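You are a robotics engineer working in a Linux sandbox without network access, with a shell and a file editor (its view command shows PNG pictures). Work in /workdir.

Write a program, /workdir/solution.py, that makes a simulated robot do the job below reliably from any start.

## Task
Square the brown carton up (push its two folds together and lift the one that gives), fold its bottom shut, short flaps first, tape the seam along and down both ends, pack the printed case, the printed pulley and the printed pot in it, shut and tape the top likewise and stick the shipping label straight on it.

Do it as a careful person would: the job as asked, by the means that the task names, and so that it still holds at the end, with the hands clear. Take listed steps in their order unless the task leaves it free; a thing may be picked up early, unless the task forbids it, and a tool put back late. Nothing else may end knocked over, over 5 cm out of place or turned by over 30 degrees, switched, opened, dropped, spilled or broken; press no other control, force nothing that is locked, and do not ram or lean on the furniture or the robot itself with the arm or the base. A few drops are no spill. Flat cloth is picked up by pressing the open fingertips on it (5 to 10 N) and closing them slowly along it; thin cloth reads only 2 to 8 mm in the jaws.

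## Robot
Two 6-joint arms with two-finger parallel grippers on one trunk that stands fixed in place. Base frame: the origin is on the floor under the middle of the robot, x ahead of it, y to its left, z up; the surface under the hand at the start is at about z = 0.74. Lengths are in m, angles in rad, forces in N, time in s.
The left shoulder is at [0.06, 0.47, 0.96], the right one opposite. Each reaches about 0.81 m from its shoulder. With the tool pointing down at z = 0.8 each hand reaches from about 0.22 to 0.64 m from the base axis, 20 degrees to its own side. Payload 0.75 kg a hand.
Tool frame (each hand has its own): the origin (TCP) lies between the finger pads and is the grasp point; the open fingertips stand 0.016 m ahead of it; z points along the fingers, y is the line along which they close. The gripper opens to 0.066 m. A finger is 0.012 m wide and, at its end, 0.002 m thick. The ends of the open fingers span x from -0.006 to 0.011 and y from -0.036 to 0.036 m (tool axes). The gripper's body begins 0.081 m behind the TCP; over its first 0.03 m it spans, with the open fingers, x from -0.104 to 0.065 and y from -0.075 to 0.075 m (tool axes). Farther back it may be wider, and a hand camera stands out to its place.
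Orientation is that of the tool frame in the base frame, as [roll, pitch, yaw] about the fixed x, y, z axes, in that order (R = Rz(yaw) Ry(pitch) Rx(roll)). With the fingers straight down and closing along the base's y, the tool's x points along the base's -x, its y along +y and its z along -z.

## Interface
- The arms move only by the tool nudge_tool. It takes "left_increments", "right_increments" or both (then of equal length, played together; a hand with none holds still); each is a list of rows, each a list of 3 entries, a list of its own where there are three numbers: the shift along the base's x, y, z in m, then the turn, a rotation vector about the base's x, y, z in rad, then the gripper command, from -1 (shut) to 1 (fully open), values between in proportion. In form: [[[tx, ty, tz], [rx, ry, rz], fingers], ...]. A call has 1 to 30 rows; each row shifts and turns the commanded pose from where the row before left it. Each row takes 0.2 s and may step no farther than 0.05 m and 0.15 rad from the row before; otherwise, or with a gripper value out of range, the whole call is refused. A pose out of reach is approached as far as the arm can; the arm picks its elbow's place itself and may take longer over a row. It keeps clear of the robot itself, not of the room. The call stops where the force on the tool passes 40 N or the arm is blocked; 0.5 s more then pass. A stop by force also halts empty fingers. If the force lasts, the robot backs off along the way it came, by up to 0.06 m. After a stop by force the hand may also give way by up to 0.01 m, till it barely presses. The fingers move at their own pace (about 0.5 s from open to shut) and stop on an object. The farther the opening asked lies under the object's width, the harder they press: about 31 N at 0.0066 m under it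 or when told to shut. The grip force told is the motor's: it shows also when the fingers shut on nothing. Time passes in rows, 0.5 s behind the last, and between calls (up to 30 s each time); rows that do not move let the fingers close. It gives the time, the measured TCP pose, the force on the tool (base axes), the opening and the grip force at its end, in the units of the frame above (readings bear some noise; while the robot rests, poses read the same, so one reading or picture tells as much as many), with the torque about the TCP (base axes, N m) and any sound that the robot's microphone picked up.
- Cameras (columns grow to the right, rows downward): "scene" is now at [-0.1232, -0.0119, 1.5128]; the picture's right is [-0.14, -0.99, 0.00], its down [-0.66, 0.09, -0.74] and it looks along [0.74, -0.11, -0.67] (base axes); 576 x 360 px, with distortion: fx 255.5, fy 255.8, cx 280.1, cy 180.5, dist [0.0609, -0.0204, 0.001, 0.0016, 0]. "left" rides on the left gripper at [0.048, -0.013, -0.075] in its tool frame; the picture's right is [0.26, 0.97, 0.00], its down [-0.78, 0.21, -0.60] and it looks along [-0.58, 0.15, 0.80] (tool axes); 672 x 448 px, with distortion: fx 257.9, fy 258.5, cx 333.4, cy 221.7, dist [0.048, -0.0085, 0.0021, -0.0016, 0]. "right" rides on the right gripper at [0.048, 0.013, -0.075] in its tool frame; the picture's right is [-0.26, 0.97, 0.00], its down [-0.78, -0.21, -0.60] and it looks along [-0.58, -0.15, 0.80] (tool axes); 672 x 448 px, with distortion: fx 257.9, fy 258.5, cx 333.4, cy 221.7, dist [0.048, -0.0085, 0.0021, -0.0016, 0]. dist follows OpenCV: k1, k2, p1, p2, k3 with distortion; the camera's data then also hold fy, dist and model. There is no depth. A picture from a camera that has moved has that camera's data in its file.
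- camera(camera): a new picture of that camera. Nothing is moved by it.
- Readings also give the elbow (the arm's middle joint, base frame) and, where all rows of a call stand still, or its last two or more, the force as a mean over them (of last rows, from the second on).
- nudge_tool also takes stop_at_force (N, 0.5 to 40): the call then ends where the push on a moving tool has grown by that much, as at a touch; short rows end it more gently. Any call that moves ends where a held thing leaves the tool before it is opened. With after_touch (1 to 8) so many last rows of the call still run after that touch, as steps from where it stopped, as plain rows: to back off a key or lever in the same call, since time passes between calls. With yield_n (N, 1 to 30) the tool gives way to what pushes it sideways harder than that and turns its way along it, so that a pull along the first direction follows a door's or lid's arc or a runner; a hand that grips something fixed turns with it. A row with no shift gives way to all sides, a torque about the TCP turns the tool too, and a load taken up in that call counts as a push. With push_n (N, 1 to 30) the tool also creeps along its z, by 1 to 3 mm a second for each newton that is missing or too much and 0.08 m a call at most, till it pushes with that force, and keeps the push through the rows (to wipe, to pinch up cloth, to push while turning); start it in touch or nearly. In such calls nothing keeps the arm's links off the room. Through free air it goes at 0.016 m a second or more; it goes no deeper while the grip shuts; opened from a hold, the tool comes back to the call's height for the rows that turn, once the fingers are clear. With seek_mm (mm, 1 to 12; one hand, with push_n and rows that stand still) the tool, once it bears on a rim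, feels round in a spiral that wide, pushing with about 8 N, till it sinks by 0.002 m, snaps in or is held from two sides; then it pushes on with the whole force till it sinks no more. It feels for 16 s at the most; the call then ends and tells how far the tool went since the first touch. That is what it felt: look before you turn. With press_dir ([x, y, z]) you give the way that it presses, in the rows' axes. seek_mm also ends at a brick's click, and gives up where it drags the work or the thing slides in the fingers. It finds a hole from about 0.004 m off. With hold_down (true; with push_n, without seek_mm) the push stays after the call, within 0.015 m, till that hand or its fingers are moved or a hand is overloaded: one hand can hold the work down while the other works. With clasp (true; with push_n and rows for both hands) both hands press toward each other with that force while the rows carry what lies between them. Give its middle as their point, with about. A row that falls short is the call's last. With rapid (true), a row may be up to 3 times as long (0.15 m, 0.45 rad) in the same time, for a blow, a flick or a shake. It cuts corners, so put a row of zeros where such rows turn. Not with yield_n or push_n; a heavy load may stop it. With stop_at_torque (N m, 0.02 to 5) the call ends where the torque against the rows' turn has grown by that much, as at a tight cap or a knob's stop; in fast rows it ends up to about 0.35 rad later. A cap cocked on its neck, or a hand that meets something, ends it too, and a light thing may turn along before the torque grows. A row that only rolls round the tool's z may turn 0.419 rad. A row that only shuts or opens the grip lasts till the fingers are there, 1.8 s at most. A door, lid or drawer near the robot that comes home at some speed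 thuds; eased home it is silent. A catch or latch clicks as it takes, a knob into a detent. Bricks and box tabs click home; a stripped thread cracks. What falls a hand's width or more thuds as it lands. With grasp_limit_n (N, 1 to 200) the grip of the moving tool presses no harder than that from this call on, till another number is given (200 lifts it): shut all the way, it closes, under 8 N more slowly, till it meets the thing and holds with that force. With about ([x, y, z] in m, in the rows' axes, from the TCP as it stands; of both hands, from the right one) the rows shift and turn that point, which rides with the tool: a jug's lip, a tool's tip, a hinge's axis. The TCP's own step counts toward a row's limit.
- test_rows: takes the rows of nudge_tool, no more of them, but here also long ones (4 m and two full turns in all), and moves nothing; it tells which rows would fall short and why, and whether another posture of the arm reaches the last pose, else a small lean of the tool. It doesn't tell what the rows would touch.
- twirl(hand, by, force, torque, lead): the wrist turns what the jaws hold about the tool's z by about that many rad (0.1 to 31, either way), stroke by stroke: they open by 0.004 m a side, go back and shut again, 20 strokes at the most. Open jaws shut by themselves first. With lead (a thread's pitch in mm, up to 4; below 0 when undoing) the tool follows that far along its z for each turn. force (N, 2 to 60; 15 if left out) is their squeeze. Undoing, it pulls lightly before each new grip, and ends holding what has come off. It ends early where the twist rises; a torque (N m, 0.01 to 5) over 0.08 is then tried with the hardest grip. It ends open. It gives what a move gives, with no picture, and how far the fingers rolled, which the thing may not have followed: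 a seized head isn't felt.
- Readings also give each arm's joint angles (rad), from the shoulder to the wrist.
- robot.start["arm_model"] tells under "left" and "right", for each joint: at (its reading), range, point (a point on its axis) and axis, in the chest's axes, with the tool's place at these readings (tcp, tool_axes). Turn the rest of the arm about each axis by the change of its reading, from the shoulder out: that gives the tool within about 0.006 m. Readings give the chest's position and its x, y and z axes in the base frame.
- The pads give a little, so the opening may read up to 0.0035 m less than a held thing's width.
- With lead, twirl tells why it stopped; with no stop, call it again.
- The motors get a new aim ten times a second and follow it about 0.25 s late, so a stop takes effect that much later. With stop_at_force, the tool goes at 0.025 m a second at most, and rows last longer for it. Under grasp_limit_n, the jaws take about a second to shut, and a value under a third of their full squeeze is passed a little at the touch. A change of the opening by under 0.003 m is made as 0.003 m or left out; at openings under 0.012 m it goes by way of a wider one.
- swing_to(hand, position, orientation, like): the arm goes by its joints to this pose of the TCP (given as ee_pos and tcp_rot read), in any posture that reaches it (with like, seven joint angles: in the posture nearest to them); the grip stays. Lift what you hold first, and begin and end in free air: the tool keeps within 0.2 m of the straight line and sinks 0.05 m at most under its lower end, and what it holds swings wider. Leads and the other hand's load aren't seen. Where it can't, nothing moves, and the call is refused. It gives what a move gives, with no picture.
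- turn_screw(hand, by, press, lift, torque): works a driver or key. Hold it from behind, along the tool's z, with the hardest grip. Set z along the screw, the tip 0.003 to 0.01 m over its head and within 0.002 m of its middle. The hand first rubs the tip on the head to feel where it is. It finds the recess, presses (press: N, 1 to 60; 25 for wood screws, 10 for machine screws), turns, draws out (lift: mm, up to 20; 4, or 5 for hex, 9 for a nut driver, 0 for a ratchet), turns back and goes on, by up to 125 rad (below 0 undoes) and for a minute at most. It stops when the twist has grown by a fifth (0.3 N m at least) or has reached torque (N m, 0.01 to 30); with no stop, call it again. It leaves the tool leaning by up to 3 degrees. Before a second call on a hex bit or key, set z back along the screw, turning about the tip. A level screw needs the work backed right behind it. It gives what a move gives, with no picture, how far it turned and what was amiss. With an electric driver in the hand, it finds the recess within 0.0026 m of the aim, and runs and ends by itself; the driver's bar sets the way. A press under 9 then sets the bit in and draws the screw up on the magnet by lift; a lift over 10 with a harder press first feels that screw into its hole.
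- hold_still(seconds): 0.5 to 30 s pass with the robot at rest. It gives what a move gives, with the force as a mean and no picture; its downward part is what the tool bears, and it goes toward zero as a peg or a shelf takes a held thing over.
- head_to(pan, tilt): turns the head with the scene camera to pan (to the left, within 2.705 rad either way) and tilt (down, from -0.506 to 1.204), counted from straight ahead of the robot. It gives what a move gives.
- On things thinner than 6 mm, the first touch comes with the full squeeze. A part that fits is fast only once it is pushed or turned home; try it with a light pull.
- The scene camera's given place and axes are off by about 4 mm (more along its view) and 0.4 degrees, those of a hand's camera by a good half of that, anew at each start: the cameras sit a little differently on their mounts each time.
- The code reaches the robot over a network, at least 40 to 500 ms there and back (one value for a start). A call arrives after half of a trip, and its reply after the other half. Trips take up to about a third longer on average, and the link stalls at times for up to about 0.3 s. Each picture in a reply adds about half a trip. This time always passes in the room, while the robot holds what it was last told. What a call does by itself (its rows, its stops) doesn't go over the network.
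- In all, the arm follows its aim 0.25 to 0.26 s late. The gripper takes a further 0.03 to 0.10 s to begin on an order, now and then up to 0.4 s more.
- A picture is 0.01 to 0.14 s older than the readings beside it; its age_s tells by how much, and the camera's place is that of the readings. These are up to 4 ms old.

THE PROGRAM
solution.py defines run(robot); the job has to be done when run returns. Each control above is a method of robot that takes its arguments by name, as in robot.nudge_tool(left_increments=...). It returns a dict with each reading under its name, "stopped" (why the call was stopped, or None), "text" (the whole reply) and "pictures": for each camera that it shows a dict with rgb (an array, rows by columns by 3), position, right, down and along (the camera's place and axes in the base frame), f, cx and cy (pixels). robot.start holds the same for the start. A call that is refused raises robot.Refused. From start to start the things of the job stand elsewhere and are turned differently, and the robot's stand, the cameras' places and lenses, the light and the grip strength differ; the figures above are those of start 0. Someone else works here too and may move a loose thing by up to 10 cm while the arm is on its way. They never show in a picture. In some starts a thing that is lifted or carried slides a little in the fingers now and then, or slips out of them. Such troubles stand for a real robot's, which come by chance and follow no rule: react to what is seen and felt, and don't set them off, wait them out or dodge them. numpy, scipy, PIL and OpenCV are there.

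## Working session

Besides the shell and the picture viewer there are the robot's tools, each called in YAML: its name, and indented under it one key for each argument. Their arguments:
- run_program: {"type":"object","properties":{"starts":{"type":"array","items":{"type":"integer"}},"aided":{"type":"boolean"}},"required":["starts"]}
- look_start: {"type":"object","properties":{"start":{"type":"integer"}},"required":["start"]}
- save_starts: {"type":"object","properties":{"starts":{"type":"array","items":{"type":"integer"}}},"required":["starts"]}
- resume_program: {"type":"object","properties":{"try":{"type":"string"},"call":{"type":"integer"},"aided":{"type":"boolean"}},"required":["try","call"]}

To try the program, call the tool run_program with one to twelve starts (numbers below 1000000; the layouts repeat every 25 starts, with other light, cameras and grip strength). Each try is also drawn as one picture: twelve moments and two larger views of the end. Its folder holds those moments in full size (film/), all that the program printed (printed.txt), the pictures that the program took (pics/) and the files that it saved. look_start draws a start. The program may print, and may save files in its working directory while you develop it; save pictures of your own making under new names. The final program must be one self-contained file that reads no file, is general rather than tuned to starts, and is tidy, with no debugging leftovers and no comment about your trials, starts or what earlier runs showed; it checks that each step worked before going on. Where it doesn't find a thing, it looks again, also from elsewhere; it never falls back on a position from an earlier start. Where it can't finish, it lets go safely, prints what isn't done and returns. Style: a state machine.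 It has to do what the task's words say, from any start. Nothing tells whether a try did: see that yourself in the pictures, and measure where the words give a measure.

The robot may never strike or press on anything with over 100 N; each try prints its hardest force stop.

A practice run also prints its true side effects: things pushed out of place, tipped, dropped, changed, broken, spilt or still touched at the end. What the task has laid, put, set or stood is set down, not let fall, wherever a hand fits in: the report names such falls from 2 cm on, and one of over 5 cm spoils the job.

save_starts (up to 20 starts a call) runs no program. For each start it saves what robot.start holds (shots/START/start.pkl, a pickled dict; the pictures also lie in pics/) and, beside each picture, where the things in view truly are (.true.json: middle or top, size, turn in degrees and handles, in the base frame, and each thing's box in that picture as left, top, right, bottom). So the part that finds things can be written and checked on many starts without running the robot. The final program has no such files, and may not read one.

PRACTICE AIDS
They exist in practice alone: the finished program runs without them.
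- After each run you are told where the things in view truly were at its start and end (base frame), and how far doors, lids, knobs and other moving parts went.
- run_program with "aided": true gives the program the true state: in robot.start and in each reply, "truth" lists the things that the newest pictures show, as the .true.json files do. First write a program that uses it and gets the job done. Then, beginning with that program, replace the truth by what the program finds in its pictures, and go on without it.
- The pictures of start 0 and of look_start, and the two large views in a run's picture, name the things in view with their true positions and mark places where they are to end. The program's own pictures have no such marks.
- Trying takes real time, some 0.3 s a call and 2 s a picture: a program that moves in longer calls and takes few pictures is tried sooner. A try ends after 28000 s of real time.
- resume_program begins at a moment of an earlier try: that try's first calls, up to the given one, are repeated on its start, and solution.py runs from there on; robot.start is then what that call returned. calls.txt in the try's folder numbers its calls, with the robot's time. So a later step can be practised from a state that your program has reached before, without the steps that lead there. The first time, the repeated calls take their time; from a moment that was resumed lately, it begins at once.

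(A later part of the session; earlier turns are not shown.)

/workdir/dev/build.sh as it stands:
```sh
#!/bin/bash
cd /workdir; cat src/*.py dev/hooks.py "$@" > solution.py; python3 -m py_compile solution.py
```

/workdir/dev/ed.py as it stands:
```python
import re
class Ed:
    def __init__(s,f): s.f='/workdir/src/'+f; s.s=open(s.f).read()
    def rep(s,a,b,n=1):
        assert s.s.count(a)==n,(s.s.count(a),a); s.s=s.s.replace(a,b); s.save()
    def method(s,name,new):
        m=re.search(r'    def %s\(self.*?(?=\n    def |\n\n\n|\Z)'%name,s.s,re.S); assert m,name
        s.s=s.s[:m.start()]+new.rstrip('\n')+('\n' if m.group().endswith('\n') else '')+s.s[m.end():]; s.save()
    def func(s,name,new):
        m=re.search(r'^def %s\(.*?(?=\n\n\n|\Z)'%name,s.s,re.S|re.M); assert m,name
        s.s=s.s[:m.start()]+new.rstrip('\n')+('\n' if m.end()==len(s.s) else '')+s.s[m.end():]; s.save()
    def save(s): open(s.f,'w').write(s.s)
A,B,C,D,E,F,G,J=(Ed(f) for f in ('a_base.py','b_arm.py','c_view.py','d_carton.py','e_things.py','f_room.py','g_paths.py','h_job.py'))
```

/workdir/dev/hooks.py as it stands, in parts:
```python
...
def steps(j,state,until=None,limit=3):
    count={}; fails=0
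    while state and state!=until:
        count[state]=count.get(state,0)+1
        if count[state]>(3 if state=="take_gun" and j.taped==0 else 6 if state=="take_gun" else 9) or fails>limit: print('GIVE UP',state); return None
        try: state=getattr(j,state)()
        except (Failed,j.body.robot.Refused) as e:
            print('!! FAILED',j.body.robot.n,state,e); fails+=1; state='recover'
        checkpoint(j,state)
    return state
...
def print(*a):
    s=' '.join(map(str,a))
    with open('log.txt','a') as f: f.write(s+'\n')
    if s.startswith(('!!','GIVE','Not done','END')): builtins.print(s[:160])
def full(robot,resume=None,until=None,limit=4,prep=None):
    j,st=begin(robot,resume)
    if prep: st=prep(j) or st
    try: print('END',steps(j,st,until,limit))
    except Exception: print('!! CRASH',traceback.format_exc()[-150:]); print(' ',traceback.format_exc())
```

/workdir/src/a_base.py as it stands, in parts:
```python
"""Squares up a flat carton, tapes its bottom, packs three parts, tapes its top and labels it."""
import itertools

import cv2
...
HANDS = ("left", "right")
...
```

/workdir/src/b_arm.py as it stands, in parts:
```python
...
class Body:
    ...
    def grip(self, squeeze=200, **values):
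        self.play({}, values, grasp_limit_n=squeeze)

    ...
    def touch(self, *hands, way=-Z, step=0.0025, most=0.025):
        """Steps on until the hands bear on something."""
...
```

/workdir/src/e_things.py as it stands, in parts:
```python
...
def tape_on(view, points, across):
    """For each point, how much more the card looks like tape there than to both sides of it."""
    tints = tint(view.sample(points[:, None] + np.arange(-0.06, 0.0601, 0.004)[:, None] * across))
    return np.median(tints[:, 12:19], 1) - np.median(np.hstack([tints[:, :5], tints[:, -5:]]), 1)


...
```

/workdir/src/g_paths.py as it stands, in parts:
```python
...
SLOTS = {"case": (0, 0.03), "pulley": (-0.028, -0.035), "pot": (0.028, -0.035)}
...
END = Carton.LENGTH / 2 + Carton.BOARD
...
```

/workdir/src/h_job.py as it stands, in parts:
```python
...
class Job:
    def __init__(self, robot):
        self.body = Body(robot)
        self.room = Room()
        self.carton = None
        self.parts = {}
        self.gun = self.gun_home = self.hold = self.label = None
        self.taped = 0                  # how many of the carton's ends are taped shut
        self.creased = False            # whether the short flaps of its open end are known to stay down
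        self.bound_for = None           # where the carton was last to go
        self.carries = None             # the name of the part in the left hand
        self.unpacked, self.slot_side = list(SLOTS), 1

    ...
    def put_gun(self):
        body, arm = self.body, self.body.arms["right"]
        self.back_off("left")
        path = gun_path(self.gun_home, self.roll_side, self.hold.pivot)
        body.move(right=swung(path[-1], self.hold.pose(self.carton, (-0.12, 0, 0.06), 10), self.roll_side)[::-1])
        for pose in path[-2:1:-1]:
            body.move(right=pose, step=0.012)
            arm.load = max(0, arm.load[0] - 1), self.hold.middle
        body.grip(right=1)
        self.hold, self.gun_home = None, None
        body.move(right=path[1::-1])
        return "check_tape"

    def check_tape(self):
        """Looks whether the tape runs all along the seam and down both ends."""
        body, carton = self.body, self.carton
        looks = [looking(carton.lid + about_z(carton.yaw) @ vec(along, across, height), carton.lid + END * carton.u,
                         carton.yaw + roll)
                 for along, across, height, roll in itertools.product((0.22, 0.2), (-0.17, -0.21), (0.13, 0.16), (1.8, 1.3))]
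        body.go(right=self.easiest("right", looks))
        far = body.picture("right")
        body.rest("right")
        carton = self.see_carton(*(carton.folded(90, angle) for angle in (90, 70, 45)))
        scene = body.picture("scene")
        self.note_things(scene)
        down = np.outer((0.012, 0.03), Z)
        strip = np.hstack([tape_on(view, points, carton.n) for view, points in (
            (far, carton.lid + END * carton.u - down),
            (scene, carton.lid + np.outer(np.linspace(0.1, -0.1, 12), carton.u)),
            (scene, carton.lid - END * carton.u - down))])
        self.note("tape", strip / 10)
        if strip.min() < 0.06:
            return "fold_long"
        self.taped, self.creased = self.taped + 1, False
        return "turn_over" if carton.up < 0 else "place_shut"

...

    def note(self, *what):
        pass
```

```bash
cd /workdir; export OMP_NUM_THREADS=1; python3 - <<'E'
exec(open('/workdir/dev/ed.py').read())
J.rep('''        down = np.outer((0.012, 0.03), Z)
        strip = np.hstack([tape_on(view, points, carton.n) for view, points in (
            (far, carton.lid + END * carton.u - down),
            (scene, carton.lid + np.outer(np.linspace(0.1, -0.1, 12), carton.u)),
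            (scene, carton.lid - END * carton.u - down))])
        self.note("tape", strip / 10)
        if strip.min() < 0.06:
            return "fold_long"
        self.taped, self.creased = self.taped + 1, False
''','''        down = np.outer(np.arange(0.012, 0.031 if self.retaped else 0.043, 0.006), Z)
        strip = [tape_on(view, points, carton.n) - least for view, points, least in (
            (far, carton.lid - 0.006 * Z + END * carton.u - down, 0.06),
            (scene, carton.lid + np.outer(np.linspace(0.1, -0.1, 23), carton.u), 0.07),
            (scene, carton.lid - END * carton.u - down, 0.14))]
        self.note("tape", strip[0] / 10, strip[1].min(), strip[1].argmin(), strip[2] / 10)
        self.retaped = np.hstack(strip).min() < 0
        if self.retaped:
            return "fold_long"
        self.taped, self.creased = self.taped + 1, False
''')
J.rep('''        self.creased = False            # whether''','''        self.retaped = False            # whether the tape on its upper end had to be laid again
        self.creased = False            # whether''')
J.rep("        self.hold, self.gun_home = None, None\n","        self.hold = None\n")
J.rep('''    def note(self, *what):
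        pass
''','''    def let_go(self, hand):
        """Lowers what a hand holds till it bears on something, and opens the fingers."""
        body = self.body
        if (self.hold and hand == "right") or (self.carries in SLOTS and hand == "left"):
            with contextlib.suppress(Exception):
                body.touch(hand, step=0.005, most=0.4)
        body.grip(**{hand: 1})

    def give_up(self):
        """Sets down what the hands hold, gets them clear, and tells what is left to do."""
        steps = [self.put_gun] * bool(self.hold) + [
            functools.partial(step, hand) for step in (self.let_go, self.back_off) for hand in HANDS]
        for step in steps:
            with contextlib.suppress(Exception):
                step()
        left = (["square the carton up"] * (not (self.carton and self.carton.up))
                + ["shut and tape the bottom"] * (self.taped < 1) + ["pack the " + name for name in self.unpacked]
                + ["shut and tape the top"] * (self.taped < 2) + ["stick the label on"])
        print("Not done: " + ", ".join(left) + ".")

    def note(self, *what):
        pass


def run(robot):
    """Each state is a method of the job, and gives the name of the next one."""
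    job, state, visits = Job(robot), "survey", collections.Counter()
    while state:
        visits[state] += 1
        if visits[state] > 12:
            return job.give_up()
        try:
            state = getattr(job, state)()
        except Exception as trouble:
            print("%s: %s" % (state, trouble))
            state = "recover" if job.carton else "survey"
''')
A.rep("import itertools\n","import collections\nimport contextlib\nimport functools\nimport itertools\n")
E
cat > /tmp/x.py <<'E'
def run(robot): full(robot,limit=4)
E
sed -i 's/(3 if state=="take_gun" and j.taped==0 else 6 if state=="take_gun" else 9)/(3 if state=="take_gun" and j.taped==0 else 5 if state=="take_gun" else 9)/' dev/hooks.py
dev/build.sh /tmp/x.py; cat dev/plans.py | head -40
```

```text
exec(open('/workdir/dev/off.py').read())
def f(c,e): return f'{c.centre[0]*100:.0f},{c.centre[1]*100:.0f},{deg(c.yaw):.0f}:{e:.1f}'.ljust(17)
for k in map(int,sys.argv[1:]):
    j=layout_job(k); o=f'{k:2d} '; t=time.time()
    try:
        g,j.slide,e=j.plan_opening(); o+=('  ' if j.is_at(g) else 'd ')+f(g,e); j.carton=tube=opened(g,j.slide,80)
        g,_,e=j.plan_closing(Carton((0.39,-0.06),rad(-30),-1,80),lambda c:j.room.clearance(shape(c))/0.015-1); o+='| '+f(g,e)+'%.1f '%j.reach([('left',stand_path(tube,g))])[0]; j.carton=g.folded(90,90).but(shear=90); j.taped=1
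        gp=gun_path(j.gun); a=j.body.arms['right']; rs=np.sign(a.solve(gp[0],1)[5]); o+='g%.1f '%(a.margins(gp+swung(gp[-1],Hold().pose(j.carton,*TAPE_WAY[0]),rs))[0,0]/0.2)
        g,j.slot_side,e=j.plan_packing(Carton((0.39,0.03),rad(-30),1,90,j.carton.flaps)); g2,_,e2=j.choose_place(clasp,g,np.arange(-40,11,5),check=lambda c:min(j.reach(turning_paths(j.carton,c).items()))); o+='| '+f(g,e)+'%.1f '%j.reach(turning_paths(j.carton,g2).items())[0]; j.carton=g2
        g,j.slot_side,e=j.plan_packing(j.carton,lambda c:j.drag_way(c)[1]+0.5); o+='  ' if j.is_at(g) else 't '; j.carton=g
        for n in j.unpacked: j.room.boxes.pop(n)
        j.unpacked=[]
        g,_,e=j.plan_closing(j.carton,lambda c:j.drag_way(c)[1]+0.5); o+='| '+('  ' if j.is_at(g) else 't ')+f(g,e); j.carton=g.folded(90,90); j.taped=2
        o+='g%.1f '%(a.margins(gp+swung(gp[-1],Hold().pose(j.carton,*TAPE_WAY[0]),rs))[0,0]/0.2)
        w,g=j.plan_labelling(); o+='| '+('  ' if j.is_at(g) else 'd ')+f(g,j.reach(labelling(g,w[0])[1])[0])+'%.1f'%j.reach([('right',peeling_path(j.label,*w))])[0]
    except Failed as e: o+='FAIL'
    print(o,'%.0fs'%(time.time()-t),flush=True)
```

```bash
cd /workdir; export OMP_NUM_THREADS=1; (python3 dev/plans.py $(seq 0 12) > /tmp/p1.txt &  python3 dev/plans.py $(seq 13 24) > /tmp/p2.txt; wait); cat /tmp/p1.txt /tmp/p2.txt | sed -E 's/ +/ /g'
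```

```text
 0 d 41,-9,-95:0.4 | 38,-5,-30:1.0 1.0 g0.3 | 37,7,-30:1.0 1.0 | t 43,-9,-25:1.0 g0.3 | d 42,-8,-40:1.0 1.0 8s
 1 45,-9,-88:1.0 | 39,-6,-30:0.5 1.0 g0.3 | 40,5,-30:1.0 0.8 | t 44,-9,-30:1.0 g0.3 | 44,-9,-30:0.9 1.0 5s
 2 47,-5,-107:0.4 | 40,-7,-30:0.6 0.0 g0.3 | 40,5,-30:1.0 0.6 | t 44,-9,-30:1.0 g0.3 | 44,-9,-30:0.9 1.0 8s
 3 45,-7,-108:0.7 | 36,-7,-25:1.0 0.3 g0.8 | 37,7,-30:1.0 1.0 t | t 43,-9,-25:1.0 g0.8 | d 42,-8,-40:1.0 1.0 4s
 4 41,-14,-106:0.6 | 38,-9,-30:0.7 0.4 g0.3 | 35,3,-30:1.0 0.7 t | 35,2,-25:0.3 g0.3 | d 41,-1,-30:1.0 1.0 6s
 5 d 38,0,-95:-0.1 | 35,-6,-25:0.9 1.0 g1.0 | 36,8,-30:1.0 1.0 | t 36,2,-25:0.4 g1.0 | d 41,3,-30:1.0 1.0 5s
 6 d 42,-5,-101:0.2 | 38,-5,-30:1.0 0.8 g1.0 | 37,7,-30:1.0 1.0 | t 42,-8,-25:0.9 g1.1 | d 42,-8,-40:1.0 1.0 8s
 7 d 38,-20,-97:0.2 | 38,-5,-30:1.0 1.0 g1.0 | 37,7,-30:1.0 1.0 | t 43,-9,-25:1.0 g1.3 | d 42,-8,-40:1.0 1.0 9s
 8 d 43,-11,-89:0.6 | 37,-8,-30:0.9 1.0 g1.2 | 36,3,-30:1.0 0.9 t | 35,2,-25:0.3 g1.2 | d 40,1,-30:1.0 1.0 10s
 9 40,-18,-89:0.8 | 38,-5,-30:1.0 0.9 g0.3 | 37,7,-30:1.0 1.0 | t 44,-9,-30:1.0 g0.3 | 44,-9,-30:0.9 1.0 4s
10 d 45,-11,-98:0.1 | 39,-6,-30:0.7 0.8 g0.3 | 40,5,-30:1.0 0.8 t | t 44,-9,-30:1.0 g0.3 | d 50,-1,-30:1.0 1.0 13s
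11 d 36,-8,-107:0.9 | 38,-5,-30:1.0 0.9 g0.8 | 36,5,-30:1.0 1.0 | t 44,-9,-30:1.0 g0.8 | 44,-9,-30:0.9 1.0 6s
12 d 40,-12,-101:0.2 | 38,-5,-30:1.0 1.0 g0.4 | 37,6,-30:1.0 1.0 | t 44,-9,-30:1.0 g0.4 | 44,-9,-30:0.9 1.0 10s
13 d 41,-7,-91:0.5 | 37,-6,-30:1.0 1.0 g0.3 | 37,5,-30:1.0 1.0 t | t 44,-7,-30:0.9 g0.3 | 44,-7,-30:0.9 1.0 11s
14 48,-6,-101:0.4 | 39,-6,-30:0.8 0.3 g0.3 | 39,4,-30:1.0 0.8 t | t 44,-9,-30:1.0 g0.3 | 44,-9,-30:0.9 1.0 5s
15 d 47,-10,-89:-0.1 | 41,-6,-30:0.1 1.0 g0.2 FAIL 12s
16 35,-15,-107:0.7 | 37,-7,-30:1.0 0.8 g1.7 | 38,4,-30:1.0 1.0 t | t 43,-9,-25:1.0 g1.3 | d 42,-8,-40:1.0 1.0 3s
17 d 43,-6,-95:1.0 | 39,-6,-30:0.8 1.0 g0.4 | 39,4,-30:1.0 0.8 | t 44,-8,-30:1.0 g0.4 | d 48,-2,-30:1.0 1.0 6s
18 d 41,-4,-98:1.0 | 38,-5,-30:1.0 1.0 g1.0 | 37,7,-30:1.0 1.0 | t 41,-7,-25:0.8 g1.1 | d 46,0,-30:1.0 1.0 4s
19 d 38,0,-94:0.8 | 38,-5,-30:1.0 1.0 g1.0 | 37,7,-30:1.0 1.0 | t 44,-7,-30:0.9 g1.3 | d 40,3,-30:1.0 1.0 5s
20 41,-8,-108:1.0 | 38,-5,-30:1.0 0.4 g0.3 | 36,6,-30:1.0 1.0 | t 43,-9,-25:1.0 g0.3 | d 42,-7,-40:1.0 1.0 3s
21 d 41,-10,-95:0.8 | 38,-5,-30:1.0 1.0 g0.5 | 37,6,-30:1.0 1.0 | t 42,-6,-25:0.8 g0.5 | d 45,-4,-40:1.0 1.0 10s
22 d 44,-10,-101:0.2 | 38,-5,-30:1.0 0.6 g0.3 | 38,7,-30:1.0 1.0 | t 43,-9,-25:1.0 g0.3 | d 42,-8,-40:1.0 1.0 10s
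23 d 41,-7,-101:1.0 | 38,-5,-30:1.0 0.9 g0.3 | 37,7,-30:1.0 1.0 | t 41,-10,-25:0.9 g0.3 | d 41,-9,-40:1.0 1.0 3s
24 d 41,-20,-95:0.5 | 39,-6,-30:0.7 1.0 g0.9 | 40,4,-35:1.0 0.8 t | t 44,-9,-30:1.0 g1.7 | 44,-9,-30:0.9 1.0 12s
```

```bash
cd /workdir && ls && cat /tmp/x.py && cat dev/build.sh && wc -l src/* && ls runs | tail -5
```

```text
__pycache__
bak
dev
pics
runs
shots
solution.py
src
start0
def run(robot): full(robot,limit=4)
#!/bin/bash
cd /workdir; cat src/*.py dev/hooks.py "$@" > solution.py; python3 -m py_compile solution.py
    91 src/a_base.py
   336 src/b_arm.py
   137 src/c_view.py
   158 src/d_carton.py
   177 src/e_things.py
    52 src/f_room.py
   317 src/g_paths.py
   846 src/h_job.py
  2114 total
112_start16
113_start13
114_start16
115_start13
116_start13
```

```bash
cd /workdir && cat dev/hooks.py
```

```text
# ======== development hooks (not part of the final program)
import pickle, os, time
from PIL import Image
np.set_printoptions(precision=3, suppress=True, linewidth=200)
class Spy:
    def __init__(s, robot, n=0):
        s.r=robot; s.start=robot.start; s.n=n; s.Refused=robot.Refused; s.T={}; s.seen=set(); s.last=robot.start; s.note(robot.start)
    def note(s,r):
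        for t in r.get('truth',[]) or []: s.T[t['name'].replace('brown carton ','')]=t
        if r.get('truth') is not None: s.seen={t['name'].replace('brown carton ','') for t in r['truth']}
        if 'left_ee_pos' in r: s.last=r
    def __getattr__(s,name):
        f=getattr(s.r,name)
        def call(**k):
            try: r=f(**k)
            except s.Refused as e: print('  REFUSED',name,e); raise
            s.n+=1; s.note(r)
            for l in r['text'].split('\n'):
                if name!='camera' and l and not l.startswith(('heard: rip','left_','right_','time_s','chest','head pan','left joints','right joints','stopped in','stops so far')): print(f'  #{s.n}>>',l[:200])
            if name=='camera':
                c=k['camera']; p=r['pictures'][c]; f_=f'{s.n:03d}_{c[0]}'
                Image.fromarray(p['rgb']).save(f_+'.png')
                pickle.dump(dict(pic=p,truth=r.get('truth'),T=s.T,r={k:v for k,v in s.last.items() if k not in('pictures','truth','text','arm_model')}),open(f_+'.pkl','wb'))
            return r
        return call
def true_carton(T,seen=None):
    """centre, R, shear"""
    S={k:v for k,v in T.items() if seen is None or k in seen}
    th=S['left wall']['now'] if 'left wall' in S else 180-S['back wall']['now'] if 'back wall' in S else S['right wall']['now'] if 'right wall' in S else 90
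    e=vec(np.cos(rad(th)),0,np.sin(rad(th))); P=[];Q=[];D=[];E=[]; f=-0.075*e
    M={'front':(f,0.0505,-X),'back':(f+0.15*e,0.0505,X),'left':(f+0.075*e-0.11*X,0.0465,e),'right':(f+0.075*e+0.11*X,0.0465,-e)}
    for s_,(p,hv,ax) in M.items():
        for n,sg in (('bottom',-1),('top',1)):
            t=S.get(f'{s_} {n} flap')
            if t: P.append(p+sg*hv*Y); Q.append(t['pivot']); D.append(-sg*ax); E.append(t['axis'])
    if len(P)<2: return None
    for n in ('left wall','back wall'):
        if n in S: D.append(-Y); E.append(S[n]['axis'])
    P,Q,D,E=map(np.array,(P,Q,D,E))
    R=Rotation.align_vectors(np.vstack([Q-Q.mean(0),0.05*E]),np.vstack([P-P.mean(0),0.05*D]))[0].as_matrix()
    return Q.mean(0)-R@P.mean(0),R,th
def mm(v): return (1e3*np.asarray(v)).round().astype(int)
START=int(os.getcwd().split('start')[-1].split('_')[0]) if 'start' in os.getcwd() else -1
def fmt(x):
    if isinstance(x,(float,np.floating)): return f'{x:.3g}'
    if isinstance(x,np.ndarray): return str(mm(x))
    if isinstance(x,dict) and 'centre' in x: return f"T{mm(x['centre'])}y{x['yaw']:.0f}t{x['tilt']}"
    if isinstance(x,Carton): return f'C{mm(x.centre)[:2]}y{deg(x.yaw):.0f}s{x.shear:.0f}'
    return str(x)
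def truth_line(j):
    r=j.body.robot; t=true_carton(r.T,r.seen)
    if not t: return ''
    c,R,th=t; o=f' T:{mm(c)} y{deg(bearing(R[:,0])):.0f} s{th:.0f} u_z{R[2,0]:.2f} v_z{R[2,1]:.2f}'
    for n in ('bottom','top'):
        a=[r.T[k]['now'] if k in r.seen else None for k in [f'{s} {n} flap' for s in('left','right','front','back')]]
        if any(x and abs(x)>4 for x in a): o+=' '+n[0].upper()+'/'.join('?' if x is None else f'{x:.0f}' for x in a)
    return o
def note(j,*what):
    b=j.body; print(f'#{b.robot.n}',*map(fmt,what),truth_line(j) if what[-1] is not None else '')
Job.note=note
def feel(j,tag,hs=HANDS):
    b=j.body; j.note(tag,*[f'{h[0]}:lag{mm(b.lag(h))} F{b.force(h).round().astype(int)}' for h in hs])
_picture=Body.picture
def picture(b,camera):
    v=_picture(b,camera); f=f'{b.robot.n:03d}_{camera[0]}.pkl'; d=pickle.load(open(f,'rb')); d['pose']=v.p,v.R; d['gains']=b.gains.get(camera,1.0); pickle.dump(d,open(f,'wb')); return v
Body.picture=picture
def checkpoint(j,state):
    r=j.body.robot; j.body.robot=None; pickle.dump((state,r.n,r.T,dump(j)),open(f'ck_{r.n}.pkl','wb')); j.body.robot=r; print(f'== #{r.n} t={r.last["time_s"]:.0f} {state}')
def dump(o):
    if type(o).__name__ in ('Job','Body','Arm','Room','Carton','View','Hold'): return ('obj',type(o).__name__,dump(o.__dict__))
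    if isinstance(o,dict): return {k:dump(v) for k,v in o.items() if k not in('truth','arm_model')}
    if isinstance(o,(list,tuple)): return type(o)(dump(v) for v in o)
    return o
def undump(o):
    if isinstance(o,tuple) and len(o)==3 and isinstance(o[0],str) and o[0]=='obj':
        x=object.__new__(globals()[o[1]]); x.__dict__.update(undump(o[2])); return x
    if isinstance(o,dict): return {k:undump(v) for k,v in o.items()}
    if isinstance(o,(list,tuple)): return type(o)(undump(v) for v in o)
    return o
def begin(robot,resume=None):
    spy=Spy(robot); j=Job(spy); state='survey'
    if resume:
        state,spy.n,T,d=pickle.load(open(f'/workdir/runs/{resume[0]}/ck_{resume[1]}.pkl','rb')); spy.T={**T,**spy.T}
        old=undump(d)
        for h,a in old.body.arms.items():
            for k,v in j.body.arms[h].__dict__.items():
                if k not in a.__dict__ or (k=='load' and not isinstance(a.load,tuple)): setattr(a,k,v)
        if old.carton: old.carton=old.carton.but()
        old.body.robot=spy; j.body.__dict__.update(old.body.__dict__); old.body=j.body; j.__dict__.update(old.__dict__)
    return j,state
def steps(j,state,until=None,limit=3):
    count={}; fails=0
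    while state and state!=until:
        count[state]=count.get(state,0)+1
        if count[state]>(3 if state=="take_gun" and j.taped==0 else 5 if state=="take_gun" else 9) or fails>limit: print('GIVE UP',state); return None
        try: state=getattr(j,state)()
        except (Failed,j.body.robot.Refused) as e:
            print('!! FAILED',j.body.robot.n,state,e); fails+=1; state='recover'
        checkpoint(j,state)
    return state
_take=Body.take
def take(b,reply):
    _take(b,reply)
    with open('log.pkl','ab') as f:
        for h,a in b.arms.items():
            if a.sent is not None and not reply.get('stopped'): pickle.dump((h,a.sent,a.q-a.offset,reply[h+'_ft_force'],reply[h+'_moment'],a.way),f)
Body.take=take

def true_gun(j):
    G=j.body.robot.T['red tape gun']; c=vec(*G['centre']); d=vec(*G['handles'][0])-c
    gy=-j.body.where('right')[1][:,1]
    R1=Rotation.align_vectors([unit(d),0.01*gy],[unit([-0.094,-0.016,0]),0.01*Y])[0].as_matrix()
    C=[turn(d,a)@R1 for a in rad(np.arange(-20,20,0.5))]
    k=np.argmin([abs(deg(np.arccos(R[2,2]))-G['tilt'])+0.03*abs(i*0.5-20) for i,R in enumerate(C)])
    return c,C[k]
def gshow(j,tag,snap=True):
    b=j.body; r=b.robot
    if snap: b.picture('scene')
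    o=f'#{r.n} {tag}'; tc=true_carton(r.T,r.seen); p,R=b.where('right'); K=j.carton
    m=p+R@j.hold.roller-K.lid; g0=b.goal('right'); g=g0[0]+g0[1]@j.hold.roller-K.lid; B=np.array([-K.u,K.n,Z])
    if snap: o+=f' goal{mm(B@g)} read{mm(B@m)}'
    if tc and 'red tape gun' in r.seen:
        c,Rc,th=tc; u=unit(Rc[:,0]*LEVEL); u=u*np.sign(u@K.u); n=np.cross(Z,u); g,G=true_gun(j); x=g+G@ROLLER-c-0.054*Z; gi=G.T@R[:,2]
        o+=f" true{mm([-x@u,x@n,x[2]])} lean{deg(np.arctan2(G[:,0]@u,-G[2,0])):.0f} side{deg(np.arcsin(G[2,2])):.0f} yaw{deg(np.arcsin(G[:,2]@u)):.0f} piv{deg(np.arctan2(gi[0],-gi[2])):.0f}"+(f" C{mm(B@(c-K.centre))[:2]}y{deg(wrap(bearing(u)-K.yaw)):.0f}" if snap else '')
    print(o,*b.heard,'M%.2f'%(np.array(b.reply['right_moment'])@K.n),'w%.1f'%(1e3*b.width('right')))
def cshow(j,tag):
    b=j.body; r=b.robot; b.picture('scene'); t=true_carton(r.T,r.seen); o=f'#{r.n} {tag} span{j.span():.3f}'
    if t:
        c,R,th=t; o+=f' c{mm(c)} y{deg(bearing(R[:,0])):.0f} uz{R[2,0]:.2f} wz{R[2,2]:.2f} s{th:.0f}'
        for h in HANDS:
            p,S=b.where(h); o+=f' {h[0]}:'+''.join(str(mm(R.T@(p+S@vec(0.004,y,0.016)-c))) for y in (-0.034,0.034))+f'F{(R.T@b.force(h)).round().astype(int)}'
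    print(o)
def resync(j,n):
    b=j.body; b.take(b.robot.start); b.robot.n=n
    for a in b.arms.values(): a.goal=a.q; a.push=np.zeros(3); a.way=np.zeros(6); a.sent=a.pose(a.q-a.offset)
def true_roller(j):
    r=j.body.robot; c,Rc,th=true_carton(r.T,r.seen); u=unit(Rc[:,0]*LEVEL); u=u*np.sign(u@j.carton.u); n=np.cross(Z,u); g,G=true_gun(j); x=g+G@ROLLER-c-0.054*Z
    return vec(-x@u,x@n,x[2])
def centre_roller(j,gain=0.6):
    e=true_roller(j)[1]; j.hold.roller=j.hold.roller+gain*e*j.body.goal('right')[1].T@j.carton.n
import builtins, traceback
def print(*a):
    s=' '.join(map(str,a))
    with open('log.txt','a') as f: f.write(s+'\n')
    if s.startswith(('!!','GIVE','Not done','END')): builtins.print(s[:160])
def full(robot,resume=None,until=None,limit=4,prep=None):
    j,st=begin(robot,resume)
    if prep: st=prep(j) or st
    try: print('END',steps(j,st,until,limit))
    except Exception: print('!! CRASH',traceback.format_exc()[-150:]); print(' ',traceback.format_exc())
```

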